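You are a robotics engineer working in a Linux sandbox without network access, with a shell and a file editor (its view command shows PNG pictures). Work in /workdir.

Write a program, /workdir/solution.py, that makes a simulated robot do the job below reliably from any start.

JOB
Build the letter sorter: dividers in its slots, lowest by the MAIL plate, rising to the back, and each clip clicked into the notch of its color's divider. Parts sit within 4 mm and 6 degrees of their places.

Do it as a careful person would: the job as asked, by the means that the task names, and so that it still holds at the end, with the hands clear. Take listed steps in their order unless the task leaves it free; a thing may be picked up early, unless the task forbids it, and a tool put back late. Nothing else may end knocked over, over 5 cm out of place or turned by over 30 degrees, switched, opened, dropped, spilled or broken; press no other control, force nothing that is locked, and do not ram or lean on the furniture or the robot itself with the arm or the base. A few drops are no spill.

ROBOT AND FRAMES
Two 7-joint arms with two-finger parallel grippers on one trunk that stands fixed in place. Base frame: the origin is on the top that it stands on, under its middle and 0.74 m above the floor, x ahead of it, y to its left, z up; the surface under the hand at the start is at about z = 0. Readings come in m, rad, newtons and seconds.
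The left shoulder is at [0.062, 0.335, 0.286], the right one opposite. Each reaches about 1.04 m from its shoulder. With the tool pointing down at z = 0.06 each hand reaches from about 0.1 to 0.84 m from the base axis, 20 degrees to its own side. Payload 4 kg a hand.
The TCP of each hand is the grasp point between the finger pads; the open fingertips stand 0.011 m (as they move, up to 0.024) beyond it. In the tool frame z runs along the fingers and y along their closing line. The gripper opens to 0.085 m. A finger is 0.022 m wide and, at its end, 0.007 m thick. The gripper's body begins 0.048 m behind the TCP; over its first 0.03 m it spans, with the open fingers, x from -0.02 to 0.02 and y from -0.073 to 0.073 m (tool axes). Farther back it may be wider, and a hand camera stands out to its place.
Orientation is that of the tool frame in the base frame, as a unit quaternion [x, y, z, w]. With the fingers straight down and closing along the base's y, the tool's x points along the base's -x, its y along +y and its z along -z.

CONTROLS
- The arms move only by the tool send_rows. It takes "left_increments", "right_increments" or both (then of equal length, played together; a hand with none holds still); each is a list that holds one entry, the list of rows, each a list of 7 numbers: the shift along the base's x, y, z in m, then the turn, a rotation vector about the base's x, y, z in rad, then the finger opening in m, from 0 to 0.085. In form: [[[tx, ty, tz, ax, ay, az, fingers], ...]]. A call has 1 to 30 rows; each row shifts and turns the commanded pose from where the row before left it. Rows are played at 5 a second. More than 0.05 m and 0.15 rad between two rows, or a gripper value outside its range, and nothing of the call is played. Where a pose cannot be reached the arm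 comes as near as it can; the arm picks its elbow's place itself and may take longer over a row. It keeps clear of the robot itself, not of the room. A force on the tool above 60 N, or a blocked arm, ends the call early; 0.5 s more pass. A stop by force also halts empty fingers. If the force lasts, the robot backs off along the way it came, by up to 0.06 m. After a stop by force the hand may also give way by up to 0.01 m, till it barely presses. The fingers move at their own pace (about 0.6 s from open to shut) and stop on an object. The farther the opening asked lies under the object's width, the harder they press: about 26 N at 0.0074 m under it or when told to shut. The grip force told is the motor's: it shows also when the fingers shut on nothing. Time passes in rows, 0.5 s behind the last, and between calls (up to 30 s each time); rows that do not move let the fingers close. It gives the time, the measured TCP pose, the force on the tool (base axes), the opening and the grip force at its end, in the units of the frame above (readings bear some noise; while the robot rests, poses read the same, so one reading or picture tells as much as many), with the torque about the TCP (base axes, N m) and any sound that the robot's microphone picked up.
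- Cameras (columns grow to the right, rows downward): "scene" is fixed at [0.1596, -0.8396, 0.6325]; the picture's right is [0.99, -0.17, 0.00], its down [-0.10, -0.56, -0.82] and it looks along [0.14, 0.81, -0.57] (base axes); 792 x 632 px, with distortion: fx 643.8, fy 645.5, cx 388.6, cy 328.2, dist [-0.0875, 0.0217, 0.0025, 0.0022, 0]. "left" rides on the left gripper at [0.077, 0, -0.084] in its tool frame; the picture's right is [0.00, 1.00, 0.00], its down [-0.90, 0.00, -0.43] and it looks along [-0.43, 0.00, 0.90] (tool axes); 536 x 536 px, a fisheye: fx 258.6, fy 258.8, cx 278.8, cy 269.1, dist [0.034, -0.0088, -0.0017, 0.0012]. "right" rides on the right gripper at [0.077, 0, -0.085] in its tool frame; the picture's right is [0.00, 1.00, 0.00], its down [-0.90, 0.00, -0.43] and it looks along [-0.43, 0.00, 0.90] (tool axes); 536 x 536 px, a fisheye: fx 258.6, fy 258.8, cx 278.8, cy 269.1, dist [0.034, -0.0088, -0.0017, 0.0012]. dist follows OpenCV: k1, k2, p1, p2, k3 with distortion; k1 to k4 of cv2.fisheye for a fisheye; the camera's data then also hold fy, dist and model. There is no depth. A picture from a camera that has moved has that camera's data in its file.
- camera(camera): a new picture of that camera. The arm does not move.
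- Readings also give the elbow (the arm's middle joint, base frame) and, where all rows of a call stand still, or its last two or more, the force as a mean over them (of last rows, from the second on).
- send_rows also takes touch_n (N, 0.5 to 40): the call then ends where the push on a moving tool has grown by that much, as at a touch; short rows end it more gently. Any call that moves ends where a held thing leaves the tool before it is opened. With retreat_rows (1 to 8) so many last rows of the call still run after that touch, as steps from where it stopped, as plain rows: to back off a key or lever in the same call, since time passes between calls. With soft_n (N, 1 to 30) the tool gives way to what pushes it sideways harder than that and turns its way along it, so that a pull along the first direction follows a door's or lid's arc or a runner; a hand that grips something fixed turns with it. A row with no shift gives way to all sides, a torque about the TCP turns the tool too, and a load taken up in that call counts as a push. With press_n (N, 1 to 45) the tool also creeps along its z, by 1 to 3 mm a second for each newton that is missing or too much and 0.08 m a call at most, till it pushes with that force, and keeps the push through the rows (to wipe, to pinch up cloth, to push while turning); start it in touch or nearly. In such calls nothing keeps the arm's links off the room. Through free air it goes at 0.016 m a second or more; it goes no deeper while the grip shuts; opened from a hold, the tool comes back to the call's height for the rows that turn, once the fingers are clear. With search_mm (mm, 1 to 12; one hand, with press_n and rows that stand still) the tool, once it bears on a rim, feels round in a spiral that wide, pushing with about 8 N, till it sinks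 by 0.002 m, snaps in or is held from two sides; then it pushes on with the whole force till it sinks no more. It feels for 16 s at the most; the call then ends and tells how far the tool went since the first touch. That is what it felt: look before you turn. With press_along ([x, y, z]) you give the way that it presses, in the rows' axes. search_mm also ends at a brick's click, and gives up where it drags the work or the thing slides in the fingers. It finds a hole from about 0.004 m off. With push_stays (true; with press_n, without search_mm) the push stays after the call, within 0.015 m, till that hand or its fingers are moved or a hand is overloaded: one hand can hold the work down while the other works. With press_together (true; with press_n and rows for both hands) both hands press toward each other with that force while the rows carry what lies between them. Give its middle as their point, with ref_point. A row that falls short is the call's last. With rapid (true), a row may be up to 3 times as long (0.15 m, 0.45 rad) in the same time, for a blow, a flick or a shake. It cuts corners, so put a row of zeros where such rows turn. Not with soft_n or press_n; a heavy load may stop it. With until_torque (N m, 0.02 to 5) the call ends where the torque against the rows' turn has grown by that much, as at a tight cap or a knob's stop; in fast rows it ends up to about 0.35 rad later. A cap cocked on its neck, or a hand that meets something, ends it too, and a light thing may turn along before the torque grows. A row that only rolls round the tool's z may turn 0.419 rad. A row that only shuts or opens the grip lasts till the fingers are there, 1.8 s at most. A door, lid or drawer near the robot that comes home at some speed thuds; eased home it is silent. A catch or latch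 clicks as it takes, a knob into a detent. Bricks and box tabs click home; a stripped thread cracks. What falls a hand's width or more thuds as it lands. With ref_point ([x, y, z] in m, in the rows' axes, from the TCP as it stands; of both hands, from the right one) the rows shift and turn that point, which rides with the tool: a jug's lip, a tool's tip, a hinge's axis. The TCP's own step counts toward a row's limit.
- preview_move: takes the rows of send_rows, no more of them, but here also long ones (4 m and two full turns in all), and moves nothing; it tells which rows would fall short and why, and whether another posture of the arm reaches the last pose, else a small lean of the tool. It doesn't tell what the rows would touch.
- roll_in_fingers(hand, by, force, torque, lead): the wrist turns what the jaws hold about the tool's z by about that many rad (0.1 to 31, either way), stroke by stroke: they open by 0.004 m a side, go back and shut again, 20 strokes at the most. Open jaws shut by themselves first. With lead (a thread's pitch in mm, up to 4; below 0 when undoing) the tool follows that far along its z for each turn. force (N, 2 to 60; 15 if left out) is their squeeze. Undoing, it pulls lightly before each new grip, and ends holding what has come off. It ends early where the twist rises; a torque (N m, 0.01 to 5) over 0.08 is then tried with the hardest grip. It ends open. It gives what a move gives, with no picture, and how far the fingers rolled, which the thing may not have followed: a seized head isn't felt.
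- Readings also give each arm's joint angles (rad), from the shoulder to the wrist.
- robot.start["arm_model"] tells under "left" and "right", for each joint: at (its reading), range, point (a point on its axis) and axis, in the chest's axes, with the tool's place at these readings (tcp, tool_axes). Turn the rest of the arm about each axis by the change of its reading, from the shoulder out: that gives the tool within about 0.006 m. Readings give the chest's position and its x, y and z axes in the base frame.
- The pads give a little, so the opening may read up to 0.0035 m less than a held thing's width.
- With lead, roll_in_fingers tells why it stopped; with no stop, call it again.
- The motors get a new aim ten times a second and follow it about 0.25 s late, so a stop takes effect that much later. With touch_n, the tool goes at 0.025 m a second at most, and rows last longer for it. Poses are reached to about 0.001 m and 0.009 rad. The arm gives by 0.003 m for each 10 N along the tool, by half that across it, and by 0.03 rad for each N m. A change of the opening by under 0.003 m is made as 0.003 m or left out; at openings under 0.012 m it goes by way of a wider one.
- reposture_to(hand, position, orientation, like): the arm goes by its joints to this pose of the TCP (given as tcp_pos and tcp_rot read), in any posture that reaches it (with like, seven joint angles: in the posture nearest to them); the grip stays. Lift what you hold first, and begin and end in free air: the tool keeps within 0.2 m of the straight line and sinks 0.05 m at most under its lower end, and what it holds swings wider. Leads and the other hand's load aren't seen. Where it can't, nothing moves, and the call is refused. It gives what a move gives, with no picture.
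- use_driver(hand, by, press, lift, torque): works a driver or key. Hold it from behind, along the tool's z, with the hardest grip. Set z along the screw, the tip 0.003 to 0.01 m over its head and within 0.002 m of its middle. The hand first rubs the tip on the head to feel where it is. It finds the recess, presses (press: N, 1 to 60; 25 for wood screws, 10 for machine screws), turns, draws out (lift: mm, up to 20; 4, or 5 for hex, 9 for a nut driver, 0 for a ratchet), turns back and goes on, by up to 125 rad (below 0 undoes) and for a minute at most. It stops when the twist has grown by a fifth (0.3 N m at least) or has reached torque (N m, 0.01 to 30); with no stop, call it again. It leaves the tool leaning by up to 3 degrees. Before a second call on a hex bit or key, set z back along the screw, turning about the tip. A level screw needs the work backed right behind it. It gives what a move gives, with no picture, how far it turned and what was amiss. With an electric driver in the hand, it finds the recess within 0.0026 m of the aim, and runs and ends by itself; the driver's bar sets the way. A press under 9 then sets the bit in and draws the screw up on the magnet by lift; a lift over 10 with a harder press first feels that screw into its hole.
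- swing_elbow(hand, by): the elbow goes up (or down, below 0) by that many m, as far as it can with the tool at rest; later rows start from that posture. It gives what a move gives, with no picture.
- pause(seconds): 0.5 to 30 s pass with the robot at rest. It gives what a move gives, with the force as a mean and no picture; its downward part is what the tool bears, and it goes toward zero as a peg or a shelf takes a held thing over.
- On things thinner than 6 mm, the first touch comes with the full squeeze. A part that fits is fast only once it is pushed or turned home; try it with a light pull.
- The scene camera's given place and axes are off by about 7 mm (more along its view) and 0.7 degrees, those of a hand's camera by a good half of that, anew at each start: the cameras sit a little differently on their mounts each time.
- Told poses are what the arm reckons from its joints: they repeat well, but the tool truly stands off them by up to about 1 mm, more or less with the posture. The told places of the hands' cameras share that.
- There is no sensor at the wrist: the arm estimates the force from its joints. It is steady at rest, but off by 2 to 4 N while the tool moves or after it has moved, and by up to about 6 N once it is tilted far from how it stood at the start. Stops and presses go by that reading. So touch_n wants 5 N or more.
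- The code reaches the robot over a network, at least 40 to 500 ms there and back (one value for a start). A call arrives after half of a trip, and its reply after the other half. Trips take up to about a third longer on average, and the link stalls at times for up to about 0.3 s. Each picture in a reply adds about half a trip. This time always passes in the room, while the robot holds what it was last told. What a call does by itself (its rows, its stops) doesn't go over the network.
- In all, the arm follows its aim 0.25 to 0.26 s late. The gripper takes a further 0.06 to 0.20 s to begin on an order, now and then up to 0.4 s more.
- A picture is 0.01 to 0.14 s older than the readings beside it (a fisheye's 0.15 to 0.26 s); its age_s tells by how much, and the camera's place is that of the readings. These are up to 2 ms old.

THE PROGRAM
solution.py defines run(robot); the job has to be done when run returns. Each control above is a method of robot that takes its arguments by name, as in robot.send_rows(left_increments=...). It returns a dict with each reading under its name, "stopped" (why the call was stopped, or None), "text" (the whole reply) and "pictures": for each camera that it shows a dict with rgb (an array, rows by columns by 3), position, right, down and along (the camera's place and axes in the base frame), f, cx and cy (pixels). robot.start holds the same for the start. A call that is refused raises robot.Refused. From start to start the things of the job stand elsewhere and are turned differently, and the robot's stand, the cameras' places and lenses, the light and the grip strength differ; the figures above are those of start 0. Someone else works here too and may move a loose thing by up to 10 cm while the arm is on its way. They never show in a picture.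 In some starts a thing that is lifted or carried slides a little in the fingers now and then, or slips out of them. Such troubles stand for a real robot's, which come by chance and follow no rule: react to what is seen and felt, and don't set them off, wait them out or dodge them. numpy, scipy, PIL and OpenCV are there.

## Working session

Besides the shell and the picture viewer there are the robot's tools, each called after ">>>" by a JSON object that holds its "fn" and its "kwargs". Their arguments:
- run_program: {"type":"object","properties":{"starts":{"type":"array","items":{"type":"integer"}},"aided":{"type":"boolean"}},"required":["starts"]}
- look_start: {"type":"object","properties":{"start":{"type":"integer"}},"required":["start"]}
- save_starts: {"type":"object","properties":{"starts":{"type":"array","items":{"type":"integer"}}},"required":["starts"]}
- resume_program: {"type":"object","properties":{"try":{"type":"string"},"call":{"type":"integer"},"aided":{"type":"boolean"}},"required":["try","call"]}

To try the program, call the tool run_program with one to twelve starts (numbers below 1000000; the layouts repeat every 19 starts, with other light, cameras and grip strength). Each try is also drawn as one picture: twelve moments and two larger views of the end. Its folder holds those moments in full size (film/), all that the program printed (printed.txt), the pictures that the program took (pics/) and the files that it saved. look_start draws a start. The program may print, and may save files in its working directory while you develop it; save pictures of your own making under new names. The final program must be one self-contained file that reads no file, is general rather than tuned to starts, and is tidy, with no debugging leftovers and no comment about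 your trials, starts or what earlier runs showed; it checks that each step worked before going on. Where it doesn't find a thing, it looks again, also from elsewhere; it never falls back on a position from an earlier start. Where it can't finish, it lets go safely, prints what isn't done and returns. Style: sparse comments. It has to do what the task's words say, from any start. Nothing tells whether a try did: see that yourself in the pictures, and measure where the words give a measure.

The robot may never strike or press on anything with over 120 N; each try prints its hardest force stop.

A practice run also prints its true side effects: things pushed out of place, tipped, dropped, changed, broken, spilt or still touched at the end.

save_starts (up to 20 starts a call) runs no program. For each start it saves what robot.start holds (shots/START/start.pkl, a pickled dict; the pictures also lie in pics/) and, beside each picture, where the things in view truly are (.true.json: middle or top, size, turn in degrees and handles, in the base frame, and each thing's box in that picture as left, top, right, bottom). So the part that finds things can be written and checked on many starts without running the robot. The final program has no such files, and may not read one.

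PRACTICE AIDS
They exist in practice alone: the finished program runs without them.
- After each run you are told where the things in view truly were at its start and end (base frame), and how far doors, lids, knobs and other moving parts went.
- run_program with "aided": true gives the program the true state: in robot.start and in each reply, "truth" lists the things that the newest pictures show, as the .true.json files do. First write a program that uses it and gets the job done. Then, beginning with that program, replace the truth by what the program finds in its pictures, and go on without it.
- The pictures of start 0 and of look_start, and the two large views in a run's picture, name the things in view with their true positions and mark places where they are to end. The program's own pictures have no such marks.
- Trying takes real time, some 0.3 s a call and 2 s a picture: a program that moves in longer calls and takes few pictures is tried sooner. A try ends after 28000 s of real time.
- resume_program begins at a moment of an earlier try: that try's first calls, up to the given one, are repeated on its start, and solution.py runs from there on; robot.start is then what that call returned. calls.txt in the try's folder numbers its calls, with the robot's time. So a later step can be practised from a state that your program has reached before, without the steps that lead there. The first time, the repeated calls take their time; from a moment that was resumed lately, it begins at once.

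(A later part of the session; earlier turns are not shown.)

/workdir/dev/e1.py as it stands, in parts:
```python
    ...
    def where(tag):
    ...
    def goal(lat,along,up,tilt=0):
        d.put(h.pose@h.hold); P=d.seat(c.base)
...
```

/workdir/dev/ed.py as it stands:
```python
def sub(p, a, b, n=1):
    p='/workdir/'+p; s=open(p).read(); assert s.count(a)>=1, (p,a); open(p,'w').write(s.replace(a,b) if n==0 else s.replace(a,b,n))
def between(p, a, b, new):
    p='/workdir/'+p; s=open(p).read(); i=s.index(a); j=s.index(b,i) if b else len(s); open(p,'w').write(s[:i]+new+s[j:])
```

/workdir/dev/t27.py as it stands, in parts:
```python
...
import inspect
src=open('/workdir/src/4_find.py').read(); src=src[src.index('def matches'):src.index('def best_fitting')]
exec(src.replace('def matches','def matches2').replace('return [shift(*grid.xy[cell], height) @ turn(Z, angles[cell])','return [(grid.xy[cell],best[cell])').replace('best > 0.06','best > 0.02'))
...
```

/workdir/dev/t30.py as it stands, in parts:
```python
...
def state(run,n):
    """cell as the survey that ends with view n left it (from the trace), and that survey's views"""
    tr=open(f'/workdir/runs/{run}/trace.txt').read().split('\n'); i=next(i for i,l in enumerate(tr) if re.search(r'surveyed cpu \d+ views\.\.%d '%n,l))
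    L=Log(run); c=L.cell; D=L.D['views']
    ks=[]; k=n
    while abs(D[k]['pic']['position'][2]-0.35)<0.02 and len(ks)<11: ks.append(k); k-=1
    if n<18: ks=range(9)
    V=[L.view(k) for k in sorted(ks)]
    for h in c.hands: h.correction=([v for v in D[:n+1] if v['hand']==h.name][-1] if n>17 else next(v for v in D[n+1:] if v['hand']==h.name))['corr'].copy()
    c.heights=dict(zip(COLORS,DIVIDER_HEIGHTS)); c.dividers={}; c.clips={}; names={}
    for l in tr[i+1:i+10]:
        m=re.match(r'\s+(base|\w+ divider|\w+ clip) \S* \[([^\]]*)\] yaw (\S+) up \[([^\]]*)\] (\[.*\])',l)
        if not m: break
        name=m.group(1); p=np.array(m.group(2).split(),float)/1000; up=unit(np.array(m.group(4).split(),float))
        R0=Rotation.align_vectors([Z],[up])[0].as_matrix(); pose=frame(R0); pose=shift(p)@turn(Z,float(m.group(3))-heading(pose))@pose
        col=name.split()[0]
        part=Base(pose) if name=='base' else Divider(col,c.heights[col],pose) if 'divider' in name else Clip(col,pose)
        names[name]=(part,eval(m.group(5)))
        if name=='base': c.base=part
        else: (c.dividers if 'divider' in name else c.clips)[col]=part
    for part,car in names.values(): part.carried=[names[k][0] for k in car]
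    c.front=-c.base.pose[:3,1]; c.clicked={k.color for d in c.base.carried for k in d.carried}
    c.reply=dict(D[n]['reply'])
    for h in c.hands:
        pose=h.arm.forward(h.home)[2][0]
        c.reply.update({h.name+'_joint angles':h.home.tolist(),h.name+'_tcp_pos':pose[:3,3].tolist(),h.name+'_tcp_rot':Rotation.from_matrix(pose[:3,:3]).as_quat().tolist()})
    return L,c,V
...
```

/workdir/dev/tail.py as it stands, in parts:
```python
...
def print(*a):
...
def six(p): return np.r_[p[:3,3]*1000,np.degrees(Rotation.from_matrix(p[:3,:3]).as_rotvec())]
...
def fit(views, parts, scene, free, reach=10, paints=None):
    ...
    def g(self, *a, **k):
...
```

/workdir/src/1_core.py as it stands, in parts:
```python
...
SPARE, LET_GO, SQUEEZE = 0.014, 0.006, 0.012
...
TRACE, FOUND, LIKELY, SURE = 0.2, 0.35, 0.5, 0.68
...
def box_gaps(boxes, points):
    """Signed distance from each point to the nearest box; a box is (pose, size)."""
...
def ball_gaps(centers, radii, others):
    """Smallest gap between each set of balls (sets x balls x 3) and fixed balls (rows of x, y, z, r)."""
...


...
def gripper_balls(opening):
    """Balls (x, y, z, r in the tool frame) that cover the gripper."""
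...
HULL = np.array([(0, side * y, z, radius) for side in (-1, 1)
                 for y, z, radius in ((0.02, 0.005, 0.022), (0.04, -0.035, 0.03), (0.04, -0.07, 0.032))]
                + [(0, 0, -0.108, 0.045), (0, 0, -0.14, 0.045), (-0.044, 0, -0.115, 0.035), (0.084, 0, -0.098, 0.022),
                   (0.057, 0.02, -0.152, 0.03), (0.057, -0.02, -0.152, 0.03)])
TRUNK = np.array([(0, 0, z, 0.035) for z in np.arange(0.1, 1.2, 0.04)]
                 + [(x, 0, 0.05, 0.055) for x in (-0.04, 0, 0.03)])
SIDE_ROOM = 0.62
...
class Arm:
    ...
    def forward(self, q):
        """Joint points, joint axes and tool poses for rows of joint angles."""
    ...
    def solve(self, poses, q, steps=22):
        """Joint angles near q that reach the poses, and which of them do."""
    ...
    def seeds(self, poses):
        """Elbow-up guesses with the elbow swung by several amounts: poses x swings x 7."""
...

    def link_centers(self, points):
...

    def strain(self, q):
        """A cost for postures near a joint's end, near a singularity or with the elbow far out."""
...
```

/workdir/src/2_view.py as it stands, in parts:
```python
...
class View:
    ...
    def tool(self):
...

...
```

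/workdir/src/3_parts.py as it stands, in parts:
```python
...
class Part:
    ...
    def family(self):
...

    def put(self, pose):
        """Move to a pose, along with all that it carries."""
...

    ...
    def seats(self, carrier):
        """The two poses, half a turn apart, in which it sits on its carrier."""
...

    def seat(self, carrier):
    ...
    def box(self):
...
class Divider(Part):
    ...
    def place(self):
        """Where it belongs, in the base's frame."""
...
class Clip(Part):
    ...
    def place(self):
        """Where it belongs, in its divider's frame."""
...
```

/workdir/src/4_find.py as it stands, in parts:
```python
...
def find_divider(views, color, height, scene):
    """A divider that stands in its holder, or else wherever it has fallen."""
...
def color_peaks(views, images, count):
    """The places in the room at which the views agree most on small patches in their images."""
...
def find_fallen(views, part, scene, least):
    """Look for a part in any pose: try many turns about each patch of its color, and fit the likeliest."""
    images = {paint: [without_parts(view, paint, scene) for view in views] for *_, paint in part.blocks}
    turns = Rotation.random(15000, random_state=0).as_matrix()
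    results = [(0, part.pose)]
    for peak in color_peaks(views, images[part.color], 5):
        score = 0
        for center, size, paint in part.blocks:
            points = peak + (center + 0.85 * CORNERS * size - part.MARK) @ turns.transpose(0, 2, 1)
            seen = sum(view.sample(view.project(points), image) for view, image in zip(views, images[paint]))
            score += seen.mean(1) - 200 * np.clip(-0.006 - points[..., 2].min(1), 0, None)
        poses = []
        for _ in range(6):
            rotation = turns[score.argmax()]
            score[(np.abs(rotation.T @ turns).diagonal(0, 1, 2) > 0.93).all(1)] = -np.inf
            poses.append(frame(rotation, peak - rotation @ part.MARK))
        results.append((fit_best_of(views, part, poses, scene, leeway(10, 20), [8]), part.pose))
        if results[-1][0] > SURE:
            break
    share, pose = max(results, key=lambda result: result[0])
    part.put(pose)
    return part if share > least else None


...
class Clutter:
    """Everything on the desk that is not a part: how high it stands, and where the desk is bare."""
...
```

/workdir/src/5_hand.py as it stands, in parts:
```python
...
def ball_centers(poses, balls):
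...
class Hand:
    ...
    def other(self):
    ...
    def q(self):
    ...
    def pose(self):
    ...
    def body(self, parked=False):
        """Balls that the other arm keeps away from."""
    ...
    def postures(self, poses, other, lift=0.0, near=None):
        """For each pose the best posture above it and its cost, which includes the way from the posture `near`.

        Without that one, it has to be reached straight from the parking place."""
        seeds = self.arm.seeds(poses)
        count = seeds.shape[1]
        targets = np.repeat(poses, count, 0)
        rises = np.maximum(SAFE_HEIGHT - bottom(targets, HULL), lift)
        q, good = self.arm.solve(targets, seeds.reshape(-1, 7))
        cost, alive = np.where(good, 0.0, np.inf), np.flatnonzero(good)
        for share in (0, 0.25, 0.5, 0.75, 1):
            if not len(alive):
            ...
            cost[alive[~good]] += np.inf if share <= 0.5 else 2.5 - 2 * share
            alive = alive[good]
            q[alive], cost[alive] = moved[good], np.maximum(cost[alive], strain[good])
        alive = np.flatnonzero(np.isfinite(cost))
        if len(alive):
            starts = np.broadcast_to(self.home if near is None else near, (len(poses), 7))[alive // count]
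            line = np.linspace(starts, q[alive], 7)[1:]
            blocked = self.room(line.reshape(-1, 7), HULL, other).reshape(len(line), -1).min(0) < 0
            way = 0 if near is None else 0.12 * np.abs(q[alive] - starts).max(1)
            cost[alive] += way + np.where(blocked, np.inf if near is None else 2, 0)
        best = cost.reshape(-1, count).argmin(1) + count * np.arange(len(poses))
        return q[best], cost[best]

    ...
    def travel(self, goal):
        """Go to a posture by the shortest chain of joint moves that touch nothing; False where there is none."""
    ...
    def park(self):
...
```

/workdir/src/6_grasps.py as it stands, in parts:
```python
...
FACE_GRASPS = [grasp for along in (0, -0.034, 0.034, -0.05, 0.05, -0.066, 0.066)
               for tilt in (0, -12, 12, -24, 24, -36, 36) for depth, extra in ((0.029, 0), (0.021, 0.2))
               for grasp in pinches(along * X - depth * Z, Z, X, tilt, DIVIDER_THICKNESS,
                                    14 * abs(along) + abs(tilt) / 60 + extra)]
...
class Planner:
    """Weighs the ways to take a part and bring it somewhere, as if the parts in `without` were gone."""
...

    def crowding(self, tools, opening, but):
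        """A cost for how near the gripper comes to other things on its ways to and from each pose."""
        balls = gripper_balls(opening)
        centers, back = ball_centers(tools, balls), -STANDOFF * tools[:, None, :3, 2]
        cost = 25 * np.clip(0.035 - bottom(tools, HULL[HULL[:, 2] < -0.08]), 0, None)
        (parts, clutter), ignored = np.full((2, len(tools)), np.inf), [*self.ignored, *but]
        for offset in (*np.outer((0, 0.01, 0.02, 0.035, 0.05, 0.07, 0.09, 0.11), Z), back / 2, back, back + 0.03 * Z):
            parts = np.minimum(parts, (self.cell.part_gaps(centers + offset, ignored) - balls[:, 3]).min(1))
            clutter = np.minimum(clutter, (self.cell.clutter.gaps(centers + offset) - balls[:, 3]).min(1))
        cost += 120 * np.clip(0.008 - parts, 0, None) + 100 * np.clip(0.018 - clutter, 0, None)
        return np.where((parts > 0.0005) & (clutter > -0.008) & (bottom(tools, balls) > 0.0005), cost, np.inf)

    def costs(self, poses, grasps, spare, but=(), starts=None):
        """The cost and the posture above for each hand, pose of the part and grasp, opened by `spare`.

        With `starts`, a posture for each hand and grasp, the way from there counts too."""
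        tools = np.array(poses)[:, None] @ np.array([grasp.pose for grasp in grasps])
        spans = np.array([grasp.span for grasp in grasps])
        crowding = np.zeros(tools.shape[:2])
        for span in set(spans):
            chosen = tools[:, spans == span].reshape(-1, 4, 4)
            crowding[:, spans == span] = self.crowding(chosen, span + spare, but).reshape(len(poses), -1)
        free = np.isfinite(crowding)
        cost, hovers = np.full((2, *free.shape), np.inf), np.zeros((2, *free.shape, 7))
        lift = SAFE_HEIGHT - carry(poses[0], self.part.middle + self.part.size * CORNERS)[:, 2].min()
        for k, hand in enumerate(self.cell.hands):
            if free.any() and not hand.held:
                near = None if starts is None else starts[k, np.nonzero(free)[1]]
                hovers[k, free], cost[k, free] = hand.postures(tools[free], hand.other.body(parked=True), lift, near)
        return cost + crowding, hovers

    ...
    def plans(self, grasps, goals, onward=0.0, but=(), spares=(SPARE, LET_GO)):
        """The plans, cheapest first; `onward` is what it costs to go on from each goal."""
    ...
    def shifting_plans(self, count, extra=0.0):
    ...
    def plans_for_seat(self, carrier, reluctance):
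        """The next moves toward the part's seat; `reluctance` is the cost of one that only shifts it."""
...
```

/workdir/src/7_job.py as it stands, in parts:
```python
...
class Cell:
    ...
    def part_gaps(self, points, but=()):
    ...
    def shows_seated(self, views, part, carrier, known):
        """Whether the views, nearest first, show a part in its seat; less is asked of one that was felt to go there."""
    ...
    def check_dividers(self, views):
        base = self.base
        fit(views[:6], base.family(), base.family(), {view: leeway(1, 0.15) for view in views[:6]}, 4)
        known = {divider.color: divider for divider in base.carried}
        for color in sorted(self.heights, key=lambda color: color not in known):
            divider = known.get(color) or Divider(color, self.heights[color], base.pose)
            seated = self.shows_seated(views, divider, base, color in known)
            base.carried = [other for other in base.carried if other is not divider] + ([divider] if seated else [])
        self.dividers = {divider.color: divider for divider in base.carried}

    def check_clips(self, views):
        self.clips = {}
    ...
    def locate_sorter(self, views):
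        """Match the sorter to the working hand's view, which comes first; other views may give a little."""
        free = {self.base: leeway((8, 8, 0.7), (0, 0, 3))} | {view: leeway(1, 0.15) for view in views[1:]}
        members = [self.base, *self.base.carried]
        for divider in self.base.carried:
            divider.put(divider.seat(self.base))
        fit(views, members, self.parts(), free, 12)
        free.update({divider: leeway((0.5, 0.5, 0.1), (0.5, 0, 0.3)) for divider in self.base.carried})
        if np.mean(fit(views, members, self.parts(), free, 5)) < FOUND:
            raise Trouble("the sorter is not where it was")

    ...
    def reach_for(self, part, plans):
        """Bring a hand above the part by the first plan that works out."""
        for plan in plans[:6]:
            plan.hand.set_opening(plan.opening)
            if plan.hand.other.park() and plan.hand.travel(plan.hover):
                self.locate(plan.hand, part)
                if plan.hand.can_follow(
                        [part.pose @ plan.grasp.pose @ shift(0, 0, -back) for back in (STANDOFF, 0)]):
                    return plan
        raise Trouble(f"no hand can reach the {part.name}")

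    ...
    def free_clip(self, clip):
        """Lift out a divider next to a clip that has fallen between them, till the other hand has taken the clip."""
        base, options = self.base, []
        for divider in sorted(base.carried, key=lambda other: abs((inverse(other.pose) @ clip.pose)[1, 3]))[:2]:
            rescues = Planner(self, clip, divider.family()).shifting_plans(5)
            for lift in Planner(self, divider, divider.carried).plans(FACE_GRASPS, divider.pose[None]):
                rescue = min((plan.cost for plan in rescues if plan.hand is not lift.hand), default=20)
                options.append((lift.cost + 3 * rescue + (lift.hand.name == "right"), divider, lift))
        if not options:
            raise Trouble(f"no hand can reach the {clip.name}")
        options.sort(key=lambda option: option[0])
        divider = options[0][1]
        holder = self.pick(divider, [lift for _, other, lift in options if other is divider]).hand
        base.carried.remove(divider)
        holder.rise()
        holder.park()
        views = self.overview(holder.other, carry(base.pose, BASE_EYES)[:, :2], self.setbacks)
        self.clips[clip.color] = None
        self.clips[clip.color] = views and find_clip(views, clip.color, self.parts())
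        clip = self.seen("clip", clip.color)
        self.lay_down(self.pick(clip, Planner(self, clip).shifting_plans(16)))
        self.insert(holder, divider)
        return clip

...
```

```bash
cd /workdir; python - <<'EOF'
exec(open('/workdir/dev/ed.py').read())
sub('src/5_hand.py','''        """For each pose the best posture above it and its cost, which includes the way from the posture `near`.

        Without that one, it has to be reached straight from the parking place."""''','''        """For each pose the best posture above it and its cost, with the way from `near` or the parking place."""''')
sub('src/5_hand.py','''            way = 0 if near is None else 0.12 * np.abs(q[alive] - starts).max(1)
            cost[alive] += way + np.where(blocked, np.inf if near is None else 2, 0)
''','''            cost[alive] += blocked if near is None else 2 * blocked + 0.12 * np.abs(q[alive] - starts).max(1)
''')
sub('src/7_job.py','for plan in plans[:6]:','for plan in plans[:20]:')
sub('src/7_job.py','''        holder.park()
        views''','''        holder.park()
        divider.put(holder.pose @ holder.hold)
        views''')
sub('src/7_job.py','''        if np.mean(fit(views, members, self.parts(), free, 5)) < FOUND:
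''','''        shares = fit(views, members, self.parts(), free, 5)
        if np.mean(shares) < FOUND and shares[0] < SURE:
''')
sub('src/7_job.py','''            seated = self.shows_seated(views, divider, base, color in known)
''','''            seated = self.shows_seated(views, divider, base, color in known)
            if color in known and not seated:
                # Something may merely hide it.
                seated = not find_divider(views, color, divider.height, base.family())
''')
sub('src/4_find.py','''    for peak in color_peaks(views, images[part.color], 5):
        score = 0
''','''    for peak in color_peaks(views, images[part.color], 5):
        if peak[2] > 0.05 + part.size[2] and box_gaps([other.box() for other in scene], peak) > 0.03:
            continue
        score = 0
''')
sub('src/6_grasps.py','''    def crowding(self, tools, opening, but):
        """A cost for how near the gripper comes to other things on its ways to and from each pose."""
        balls = gripper_balls(opening)
''','''    def crowding(self, tools, span, spare, but):
        """A cost for how near the gripper comes to other things as it closes, and on its ways to and from each pose."""
        balls = gripper_balls(span + spare)
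''')
sub('src/6_grasps.py','''        (parts, clutter), ignored = np.full((2, len(tools)), np.inf), [*self.ignored, *but]
''','''        shut, ignored, clutter = gripper_balls(span), [*self.ignored, *but], np.inf
        parts = (self.cell.part_gaps(ball_centers(tools, shut), ignored) - shut[:, 3]).min(1)
''')
sub('src/6_grasps.py','self.crowding(chosen, span + spare, but)','self.crowding(chosen, span, spare, but)')
EOF
cat dev/sv.py | head -30; cat dev/off.py | head -40
```

```text
exec(open('rep.py').read())
import re,time
def surveys(run):
    """(views, base pose, seated colors, clicked colors) per logged survey"""
    tr=open(f'/workdir/runs/{run}/trace.txt').read().split('\n'); seated,clicked=[],[]; cur=None; out=[]; first=True; prev=0; busy=False
    for i,l in enumerate(tr):
        m=re.search(r'(seat_divider|click_on \w+|push_home) (\w+)',l)
        if m: cur=m.group(2)
        if 'free_clip' in l: break
        if 'in slot True' in l and cur not in seated: seated.append(cur)
        if 'press True' in l and cur not in clicked: clicked.append(cur)
        m=re.search(r'surveyed cpu \d+ views\.\.(\d+)',l)
        if m:
            n=int(m.group(1)); b=re.search(r'base\s+\[([^\]]*)\] yaw (\S+)',tr[i+1]); p=np.array(b.group(1).split(),float)/1000
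            rng=range(0,9) if n<18 else range(n-8,n+1)
            out.append((rng,n,shift(p)@turn(Z,float(b.group(2))),list(seated),list(clicked)))
    return out
def setup(L,rng,n,pose,seated,clicked):
    c=L.cell; V=[L.view(k) for k in rng]; V=[v for v in V if abs(v.told[2,3]-0.35)<0.02]
    for h in c.hands: h.correction=[v for v in L.D['views'][:n+1] if v['hand']==h.name][-1]['corr'].copy()
    if n<18:
        for h in c.hands: h.correction=next(v for v in L.D['views'][n+1:] if v['hand']==h.name)['corr'].copy()
    c.base=base=Base(pose); c.front=-base.pose[:3,1]; c.heights=dict(zip(COLORS,DIVIDER_HEIGHTS)); c.dividers={}; c.clips={}; c.clicked=set(clicked)
    for col in seated:
        d=Divider(col,c.heights[col],np.eye(4)); d.put(d.seat(base)); base.carried.append(d); c.dividers[col]=d
        if col in clicked:
            k=Clip(col,np.eye(4)); k.put(k.seat(d)); d.carried=[k]; c.clips[col]=k
    return c,V
RUNS=[os.path.basename(p) for p in sorted(glob.glob('/workdir/runs/0[12]*')) if os.path.exists(p+'/trace.txt') and os.path.exists(p+'/log.pkl') and os.path.basename(p)[:3] in ('017','018','019','022')]
if __name__=='__main__':
import glob, pickle, sys, os, json
from cam import tile, grid
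for f in sorted(glob.glob('/workdir/src/[1-8]_*.py')): exec(compile(open(f).read(),f,'exec'))
np.set_printoptions(precision=2,suppress=True,linewidth=200)
class FakeRobot:
    class Refused(Exception): pass
class FakeCell:
    def __init__(s,start):
        s.robot=FakeRobot(); s.robot.start=start; s.reply=start; s.hands=[Hand('right',s),Hand('left',s)]
def load_survey(f):
    D=pickle.load(open(f,'rb')); st=dict(D['start'],pictures=D['startpics'])
    c=FakeCell(st); H={h.name:h for h in c.hands}; V=[]
    for v in D['views']:
        c.reply=v['reply']; w=View(v['pic'],H[v['hand']]); w.tag=v['tag']; V.append(w)
    T={t['name']:t for v in D['views'] for t in v['reply'].get('truth',[])}
    T.update({t['name']:t for t in D['truth']})
    return c,V,T
SURVEYS=sorted(glob.glob('/workdir/runs/00[67]*/data.pkl'))
def u8(v): return np.clip(v.rgb*200,0,255).astype(np.uint8)
def draw(view,parts,scene,zoom=3,size=None,paints=None):
    os_=[Outline(view,p,scene,paints) for p in parts]; os_=[o for o in os_ if len(o.local)]
    im=cv2.resize(u8(view),None,fx=zoom,fy=zoom,interpolation=cv2.INTER_CUBIC)
    pts=[]
    for o in os_:
        o.measure(3)
        uv=(view.project(o.points)+0.5)*zoom-0.5; pts.append(uv)
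        for p,f,m in zip(uv,o.found,o.miss):
            cv2.circle(im,(int(p[0]*16),int(p[1]*16)),14,(0,255,255) if f and abs(m)<1.5 else (255,0,255),-1,cv2.LINE_AA,4)
    if size:
        c=np.vstack(pts).mean(0).astype(int) if pts else np.array(im.shape[:2])//2
        im=np.pad(im,((size,size),(size,size),(0,0)))[c[1]+size//2:c[1]+size+size//2,c[0]+size//2:c[0]+size+size//2]
    return im
def six(p): return np.r_[p[:3,3]*1000,np.degrees(Rotation.from_matrix(p[:3,:3]).as_rotvec())]
def true_base(T):
    b=T['letter sorter base']; return shift(b['centre'][0],b['centre'][1],0)@turn(Z,b['yaw'])
def DEBUG(*a): pass
def calibrate(c,V,T):
    for h in c.hands:
        base=Base(true_base(T)); W=[v for v in V if v.tag=='calib' and v.hand is h]
        fit(W,[base],[],{base:leeway((10,10,0),(0,0,5)),h:leeway(4,0.4)},14)
```

```bash
cd /workdir/dev; grep -n "surveyed\|Looking" ../runs/025_start4/trace.txt | cut -c1-70; cat > t50.py <<'EOF'
exec(open('t30.py').read().split("if __name__")[0])
def brief(c,plans,n=4):
    out=[]
    for p in plans[:n]:
        h=p.hand; ok=dry(h,p.hover)
        out.append((round(float(p.cost),2),h.name[0],np.round(six(p.grasp.pose)[:3]).tolist(),ok))
    return len(plans),out
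def dry(h,q):
    keep=dict(h.cell.reply)
    def rep(q):
        pose=h.arm.forward(q)[2][0]
        h.cell.reply=dict(h.cell.reply,**{h.name+'_joint angles':q.tolist(),h.name+'_tcp_pos':pose[:3,3].tolist(),h.name+'_tcp_rot':Rotation.from_matrix(pose[:3,:3]).as_quat().tolist()}); return True
    h.reposture=rep; r=h.travel(q); h.cell.reply=keep; return r
if __name__=='__main__':
    L,c,V=state('028_start2',35); c.clutter=Clutter(V,c.parts())
    print('yellow',brief(c,Planner(c,c.dividers['yellow']).plans_for_seat(c.base,2.2)))
    L,c,V=state('028_start7',87); c.clutter=Clutter(V,c.parts())
    print('wedged',brief(c,Planner(c,c.clips['yellow']).plans_for_seat(c.dividers['yellow'],2.2)))
    clip=c.clips['yellow']
    for d in c.base.carried[1:3]: print(d.name, brief(c,Planner(c,clip,d.family()).shifting_plans(5)))
EOF
python t50.py
```

```text
6:   140 surveyed cpu 31 views..16 corr [[0.1, -4.0, 6.2, 0.1, 0.5, -0
69:Looking again: the green divider slipped out of the fingers.
72:   400 surveyed cpu 22 views..41 corr [[-0.3, -4.0, 6.2, 0.1, 0.6, 
92:Looking again: the fingers did not close on the green divider.
96:   553 surveyed cpu 21 views..54 corr [[-0.3, -4.0, 6.2, 0.1, 0.6, 
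166:   796 surveyed cpu 13 views..81 corr [[-0.6, -4.0, 6.2, 0.1, 0.7,
225:Looking again: no hand can reach the yellow clip.
227:  1039 surveyed cpu 11 views..99 corr [[-0.6, -4.0, 6.2, 0.1, 0.7,
243:Looking again: no hand can reach the yellow clip.
248:  1131 surveyed cpu 10 views..110 corr [[-0.6, -4.0, 6.2, 0.1, 0.7
264:Looking again: no hand can reach the yellow clip.
267:  1214 surveyed cpu 11 views..121 corr [[-0.6, -4.0, 6.2, 0.1, 0.7
283:Looking again: no hand can reach the yellow clip.
287:  1319 surveyed cpu 12 views..132 corr [[-0.6, -4.0, 6.2, 0.1, 0.7
415:  1840 surveyed cpu 8 views..162 corr [[-0.6, -4.0, 6.2, 0.1, 0.7,
yellow (4, [(2.18, 'l', [44.0, 0.0, 1.0], True), (3.25, 'l', [44.0, 0.0, -7.0], True), (3.5, 'l', [44.0, 0.0, -7.0], True), (3.54, 'l', [44.0, 0.0, 1.0], True)])
wedged (0, [])
yellow divider (0, [])
green divider (0, [])
```

```bash
cd /workdir; for f in runs/0*/trace.txt; do grep -A1 "seat_divider yellow" $f | grep plans | head -1 | sed "s|^|$f|" | cut -c6-130; done | tail -60
```

```text
017_start3/trace.txt       plans 166 cpu 0.9 [(0.41, 'right', [0.0, 0.0, 3.0], 0, [0.25, 0.04, 0.09])]
017_start7/trace.txt       plans 7 cpu 0.3 [(1.82, 'left', [44.0, -0.0, 1.0], 24, [0.2, 0.19, 0.09])]
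017_start9/trace.txt       plans 140 cpu 0.9 [(0.66, 'right', [-5.0, 0.0, 3.0], 12, [0.25, 0.09, 0.09])]
018_start13/trace.txt       plans 73 cpu 0.5 [(0.64, 'right', [-10.0, 0.0, -7.0], 24, [0.25, 0.19, 0.09])]
018_start14/trace.txt       plans 147 cpu 0.7 [(0.14, 'right', [0.0, 0.0, -5.0], 0, [0.25, 0.04, 0.09])]
018_start15/trace.txt       plans 183 cpu 0.8 [(0.14, 'right', [0.0, 0.0, -5.0], 0, [0.25, 0.04, 0.09])]
018_start16/trace.txt       plans 118 cpu 0.6 [(0.36, 'right', [-5.0, 0.0, -5.0], 12, [0.25, 0.14, 0.09])]
019_start19/trace.txt       plans 32 cpu 0.6 [(1.18, 'right', [-44.0, 0.0, -7.0], 24, [0.2, 0.09, 0.09])]
019_start20/trace.txt       plans 32 cpu 0.6 [(1.08, 'right', [-44.0, 0.0, -7.0], 24, [0.2, 0.09, 0.09])]
019_start21/trace.txt       plans 4 cpu 0.4 [(1.71, 'left', [44.0, 0.0, -7.0], 24, [0.2, 0.19, 0.09])]
019_start23/trace.txt       plans 68 cpu 0.7 [(0.78, 'left', [10.0, 0.0, -7.0], 24, [0.25, 0.19, 0.09])]
019_start33/trace.txt       plans 147 cpu 1.1 [(0.14, 'right', [0.0, 0.0, -5.0], 0, [0.25, 0.04, 0.09])]
019_start35/trace.txt       plans 123 cpu 1.0 [(0.36, 'right', [-5.0, 0.0, -5.0], 12, [0.25, 0.14, 0.09])]
020_start1/trace.txt       plans 32 cpu 0.6 [(1.09, 'right', [-44.0, 0.0, -7.0], 24, [0.2, 0.09, 0.09])]
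020_start2/trace.txt       plans 4 cpu 0.4 [(1.68, 'left', [44.0, 0.0, -7.0], 24, [0.2, 0.19, 0.09])]
020_start3/trace.txt       plans 166 cpu 1.2 [(0.15, 'right', [0.0, 0.0, -5.0], 0, [0.25, 0.04, 0.09])]
020_start4/trace.txt       plans 71 cpu 0.8 [(0.74, 'left', [10.0, 0.0, -7.0], 24, [0.25, 0.19, 0.09])]
020_start5/trace.txt       plans 150 cpu 1.1 [(0.14, 'right', [0.0, 0.0, -5.0], 0, [0.25, 0.04, 0.09])]
020_start7/trace.txt       plans 0 cpu 0.3 []
020_start8/trace.txt       plans 81 cpu 0.8 [(0.4, 'right', [-5.0, 0.0, -5.0], 12, [0.2, 0.04, 0.09])]
020_start9/trace.txt       plans 143 cpu 1.2 [(0.37, 'right', [-5.0, 0.0, -5.0], 12, [0.25, 0.09, 0.09])]
022_start24/trace.txt       plans 152 cpu 1.2 [(0.15, 'right', [0.0, 0.0, -5.0], 0, [0.25, 0.04, 0.09])]
022_start25/trace.txt       plans 96 cpu 1.1 [(0.36, 'right', [-5.0, 0.0, -5.0], 12, [0.25, 0.14, 0.09])]
022_start26/trace.txt       plans 11 cpu 0.5 [(1.46, 'left', [44.0, 0.0, -7.0], 24, [0.2, 0.19, 0.09])]
022_start27/trace.txt       plans 79 cpu 0.9 [(0.53, 'right', [-5.0, 0.0, -5.0], 12, [0.2, 0.04, 0.09])]
022_start28/trace.txt       plans 145 cpu 1.3 [(0.37, 'right', [-5.0, 0.0, -5.0], 12, [0.25, 0.09, 0.09])]
022_start29/trace.txt       plans 93 cpu 1.1 [(0.36, 'right', [-5.0, 0.0, -5.0], 12, [0.25, 0.14, 0.09])]
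023_start30/trace.txt       plans 6 cpu 0.5 [(1.97, 'left', [39.0, 0.0, -5.0], 12, [0.2, 0.19, 0.09])]
023_start31/trace.txt       plans 90 cpu 0.9 [(0.74, 'right', [-10.0, 0.0, -7.0], 24, [0.25, 0.14, 0.09])]
024_start0/trace.txt       plans 34 cpu 0.6 [(1.47, 'right', [-44.0, 0.0, -7.0], 24, [0.2, 0.09, 0.09])]
024_start1/trace.txt       plans 32 cpu 0.6 [(1.42, 'right', [-44.0, 0.0, -7.0], 24, [0.2, 0.09, 0.09])]
024_start10/trace.txt       plans 93 cpu 1.1 [(0.46, 'right', [-5.0, 0.0, -5.0], 12, [0.25, 0.14, 0.09])]
024_start11/trace.txt       plans 6 cpu 0.5 [(1.97, 'left', [39.0, 0.0, -5.0], 12, [0.2, 0.19, 0.09])]
024_start2/trace.txt       plans 4 cpu 0.3 [(1.95, 'left', [44.0, 0.0, -7.0], 24, [0.2, 0.19, 0.09])]
024_start3/trace.txt       plans 165 cpu 1.3 [(0.24, 'right', [0.0, 0.0, -5.0], 0, [0.25, 0.04, 0.09])]
024_start4/trace.txt       plans 69 cpu 0.9 [(0.99, 'left', [10.0, 0.0, 1.0], 24, [0.25, 0.19, 0.09])]
024_start5/trace.txt       plans 150 cpu 1.5 [(0.24, 'right', [0.0, 0.0, -5.0], 0, [0.25, 0.04, 0.09])]
024_start6/trace.txt       plans 95 cpu 1.1 [(0.46, 'right', [-5.0, 0.0, -5.0], 12, [0.25, 0.14, 0.09])]
024_start7/trace.txt       plans 6 cpu 0.4 [(1.77, 'left', [44.0, 0.0, -7.0], 24, [0.2, 0.19, 0.09])]
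024_start8/trace.txt       plans 75 cpu 0.9 [(0.83, 'right', [-5.0, 0.0, -5.0], 12, [0.2, 0.04, 0.09])]
024_start9/trace.txt       plans 143 cpu 1.6 [(0.45, 'right', [-5.0, 0.0, -5.0], 12, [0.25, 0.09, 0.09])]
025_start0/trace.txt       plans 30 cpu 0.5 [(1.48, 'right', [-44.0, 0.0, -7.0], 24, [0.2, 0.09, 0.09])]
025_start1/trace.txt       plans 32 cpu 0.5 [(1.42, 'right', [-44.0, 0.0, -7.0], 24, [0.2, 0.09, 0.09])]
025_start10/trace.txt       plans 93 cpu 0.8 [(0.46, 'right', [-5.0, 0.0, -5.0], 12, [0.25, 0.14, 0.09])]
025_start11/trace.txt       plans 6 cpu 0.3 [(1.97, 'left', [39.0, 0.0, -5.0], 12, [0.2, 0.19, 0.09])]
025_start2/trace.txt       plans 4 cpu 0.3 [(1.96, 'left', [44.0, 0.0, -7.0], 24, [0.2, 0.19, 0.09])]
025_start3/trace.txt       plans 165 cpu 1.1 [(0.24, 'right', [0.0, 0.0, -5.0], 0, [0.25, 0.04, 0.09])]
025_start4/trace.txt       plans 71 cpu 0.6 [(0.99, 'left', [10.0, 0.0, 1.0], 24, [0.25, 0.19, 0.09])]
025_start5/trace.txt       plans 153 cpu 1.1 [(0.24, 'right', [0.0, 0.0, -5.0], 0, [0.25, 0.04, 0.09])]
025_start6/trace.txt       plans 95 cpu 0.8 [(0.46, 'right', [-5.0, 0.0, -5.0], 12, [0.25, 0.14, 0.09])]
025_start7/trace.txt       plans 5 cpu 0.3 [(1.78, 'left', [44.0, 0.0, -7.0], 24, [0.2, 0.19, 0.09])]
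025_start9/trace.txt       plans 144 cpu 1.1 [(0.45, 'right', [-5.0, 0.0, -5.0], 12, [0.25, 0.09, 0.09])]
028_start1/trace.txt       plans 32 cpu 0.6 [(1.41, 'right', [-44.0, 0.0, -7.0], 24, [0.2, 0.09, 0.09])]
028_start11/trace.txt       plans 2 cpu 0.4 [(2.12, 'left', [39.0, 0.0, 3.0], 12, [0.2, 0.19, 0.09])]
028_start2/trace.txt       plans 0 cpu 0.7 []
028_start3/trace.txt       plans 165 cpu 1.3 [(0.24, 'right', [0.0, 0.0, -5.0], 0, [0.25, 0.04, 0.09])]
028_start4/trace.txt       plans 67 cpu 0.8 [(1.21, 'right', [-44.0, 0.0, -7.0], 24, [0.25, 0.19, 0.09])]
028_start6/trace.txt       plans 94 cpu 1.0 [(0.46, 'right', [-5.0, 0.0, -5.0], 12, [0.25, 0.14, 0.09])]
028_start7/trace.txt       plans 3 cpu 0.4 [(1.83, 'left', [44.0, 0.0, 1.0], 24, [0.2, 0.19, 0.09])]
028_start9/trace.txt       plans 143 cpu 1.3 [(0.45, 'right', [-5.0, 0.0, -5.0], 12, [0.25, 0.09, 0.09])]
```

```bash
cd /workdir/dev; cat > t51.py <<'EOF'
exec(open('t50.py').read().split("if __name__=='__main__':\n    L,c,V=state('028_start2'")[0])
def terms(self,q,tool,other):
        points, _, poses = self.arm.forward(q)
        links, radii = self.arm.link_centers(points), self.arm.radii
        fixed = np.vstack([TRUNK, other])
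        own = np.vstack([fixed, self.arm.pedestal])
        tips = ball_centers(poses, tool)
        shaft = ball_centers(poses, np.array([(0, 0, -back, 0) for back in (0.04, 0.1, 0.16)]))
        upper_arm = np.linalg.norm(tips[:, :, None] - links[:, None, 4:12], axis=-1) - tool[:, 3, None]
        return np.array([ball_gaps(tips, tool[:, 3], own) - 0.01, upper_arm.min((1, 2)) - 0.075,
                       ball_gaps(shaft, np.zeros(3), self.other.arm.pedestal) - 0.075,
                       ball_gaps(links[:, 4:-9], radii[4:-9], fixed) - 0.022,
                       ball_gaps(links[:, -9:], radii[-9:], own) - 0.024,
                       (links[:, 8:-5, 2] - radii[8:-5]).min(1) - 0.14,
                       (SIDE_ROOM - links[..., 1] - radii).min(1), (SIDE_ROOM - tips[..., 1] - tool[:, 3]).min(1)]).T
keys=[(a,t,d,s) for a in (0, -0.034, 0.034, -0.05, 0.05, -0.066, 0.066) for t in (0, -12, 12, -24, 24, -36, 36) for d in (29,21) for s in (0,1)]
for run,n in (('028_start2',16),('028_start7',16),('028_start11',16)):
    L,c,V=state(run,n); c.clutter=Clutter(V,c.parts())
    r=c.dividers['red']; r.put(r.seat(c.base)); c.base.carried=[r]
    d=c.dividers['yellow']; P=Planner(c,d)
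    take,hov=P.costs([d.pose],FACE_GRASPS,SPARE); goal,_=P.costs(d.seats(c.base),FACE_GRASPS,LET_GO,(),hov[:,0])
    tools=d.pose@np.array([g.pose for g in FACE_GRASPS]); cr=P.crowding(tools,0.004,SPARE,())
    print(run,'free',np.isfinite(cr).sum(),'take',np.isfinite(take).sum((1,2)),'goal',np.isfinite(goal.min(1)).sum(1), brief(c,P.plans_for_seat(c.base,2.2),5))
    if run=='028_start2':
      for k in np.flatnonzero(np.isfinite(take[:,0]).any(0)): print(keys[k],'cr %.2f'%cr[k],take[:,0,k],goal[:,:,k].ravel())
      h=c.hands[1]
      for k in range(len(keys)):
        if keys[k][2]==21 and keys[k][0]>=0 and keys[k][1] in (0,12,24):
            s=h.arm.seeds(tools[k][None])[0]; q,good=h.arm.solve(np.repeat(tools[k][None],5,0),s); T=terms(h,q,HULL,h.other.body(True)); b=np.where(good,T.min(1),-9).argmax()
            print(keys[k],good.sum(),np.round(T[b]*1000),'strain %.2f'%h.arm.strain(q)[b], q[b])
EOF
python t51.py
```

```text
028_start2 free 196 take [0 4] goal [196 160] (4, [(3.01, 'l', [44.0, 0.0, 1.0], True), (3.05, 'l', [44.0, 0.0, -7.0], True), (3.41, 'l', [44.0, 0.0, -7.0], True), (3.45, 'l', [44.0, 0.0, 1.0], True)])
(0.034, 24, 29, 0) cr 0.00 [ inf 1.71] [2.71  inf 0.83  inf]
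(0.034, 24, 29, 1) cr 0.00 [inf 1.7] [2.56  inf 0.48  inf]
(0.034, 24, 21, 0) cr 0.00 [ inf 1.67] [2.52  inf 0.71  inf]
(0.034, 24, 21, 1) cr 0.00 [ inf 1.65] [2.44  inf 0.28  inf]
(0, 0, 21, 0) 0 [ 82.  72. 657. 218.  82. 253.  59. 107.] strain inf [-1.85  0.47 -1.64  2.53  0.88  0.62  0.93]
(0, 0, 21, 1) 0 [101.  95. 669. 219.  85. 257. 128.  61.] strain inf [-1.66  0.03 -1.05  2.53  0.07  0.37 -1.09]
(0, 12, 21, 0) 0 [ 55.  46. 665. 218.  73. 220. -37.  84.] strain inf [-1.95  0.79 -1.57  2.53  0.9   0.79  1.11]
(0, 12, 21, 1) 0 [ 75.  76. 681. 219.  79. 221.  76.  45.] strain inf [-1.78  0.33 -0.99  2.53  0.28  0.45 -1.1 ]
(0, 24, 21, 0) 0 [ 14.  19. 632. 218.  45. 177. -94.  94.] strain inf [-2.03  1.09 -1.56  2.53  0.86  1.    1.27]
(0, 24, 21, 1) 0 [ 18.  44. 636. 219.  48. 181.  24.  67.] strain inf [-1.82  0.55 -0.9   2.53  0.28  0.59 -0.97]
(0.034, 0, 21, 0) 0 [ 74.  65. 689. 218.  86. 240.  30.  69.] strain inf [-1.93  0.56 -1.57  2.53  0.99  0.69  1.01]
(0.034, 0, 21, 1) 0 [100.  95. 699. 219.  90. 243.  93.  27.] strain inf [-1.74  0.17 -1.03  2.53  0.42  0.37 -1.3 ]
(0.034, 12, 21, 0) 0 [ 42.  35. 672. 218.  66. 208. -53.  69.] strain inf [-2.02  0.89 -1.57  2.53  0.94  0.91  1.19]
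(0.034, 12, 21, 1) 0 [ 61.  66. 682. 219.  71. 209.  58.  37.] strain inf [-1.82  0.39 -0.93  2.53  0.37  0.49 -1.08]
(0.034, 24, 21, 0) 5 [ 37.  37. 663. 221.  69. 180.   8.  62.] strain 0.88 [-1.31  0.41 -0.11  2.47 -0.21  0.66  2.9 ]
(0.034, 24, 21, 1) 5 [ 40.  53. 663. 225.  69. 180.   8.  39.] strain inf [-0.49  0.56  1.01  2.5  -0.66  0.91  0.46]
(0.05, 0, 21, 0) 0 [ 70.  62. 700. 218.  87. 234.  14.  56.] strain inf [-1.96  0.62 -1.55  2.53  1.03  0.74  1.03]
(0.05, 0, 21, 1) 0 [ 97.  95. 709. 219.  92. 236.  81.  15.] strain inf [-1.75  0.22 -0.98  2.53  0.51  0.37 -1.33]
(0.05, 12, 21, 0) 0 [ 37.  31. 674. 218.  63. 202. -58.  65.] strain inf [-2.05  0.93 -1.57  2.53  0.95  0.97  1.24]
(0.05, 12, 21, 1) 0 [ 54.  60. 679. 219.  67. 205.  51.  37.] strain inf [-1.84  0.42 -0.91  2.53  0.39  0.52 -1.06]
(0.05, 24, 21, 0) 5 [ 46.  13. 679. 226.  83. 150.  -8.  46.] strain 0.84 [-0.32  1.22  1.76  2.46 -0.82  1.59 -2.02]
(0.05, 24, 21, 1) 5 [ 54.  63. 679. 225.  83. 180.  -8.  23.] strain 0.70 [-0.52  0.58  1.    2.45 -0.65  0.94  0.45]
(0.066, 0, 21, 0) 0 [ 67.  60. 708. 218.  87. 228.   1.  46.] strain inf [-1.99  0.67 -1.54  2.53  1.06  0.79  1.06]
(0.066, 0, 21, 1) 0 [ 94.  93. 717. 219.  93. 229.  72.   6.] strain inf [-1.75  0.25 -0.93  2.53  0.57  0.38 -1.33]
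(0.066, 12, 21, 0) 3 [ 38.  34. 682. 219.  68. 202.  42.  55.] strain inf [-1.7   0.36 -0.67  2.52  0.22  0.52  2.35]
(0.066, 12, 21, 1) 2 [ 53.  59. 682. 218.  68. 202.  42.  32.] strain inf [-1.85  0.44 -0.9   2.52  0.41  0.55 -1.02]
(0.066, 24, 21, 0) 5 [ 57.  22. 694. 226.  97. 149. -24.  30.] strain 0.63 [-0.34  1.23  1.74  2.41 -0.84  1.61 -2.04]
(0.066, 24, 21, 1) 5 [ 69.  74. 694. 225.  97. 180. -24.   7.] strain 0.50 [-0.55  0.59  0.99  2.41 -0.64  0.96  0.45]
028_start7 free 196 take [0 5] goal [196 160] (5, [(1.83, 'l', [44.0, 0.0, 1.0], True), (1.86, 'l', [44.0, 0.0, -7.0], True), (2.8, 'l', [71.0, 0.0, 3.0], True), (3.24, 'l', [44.0, 0.0, -7.0], True), (3.29, 'l', [44.0, 0.0, 1.0], True)])
028_start11 free 196 take [0 6] goal [184 150] (6, [(2.17, 'l', [39.0, 0.0, -5.0], True), (2.18, 'l', [39.0, 0.0, 3.0], True), (2.99, 'l', [39.0, 0.0, -5.0], True), (2.99, 'l', [39.0, 0.0, 3.0], True), (3.06, 'l', [55.0, 0.0, -5.0], True)])
```

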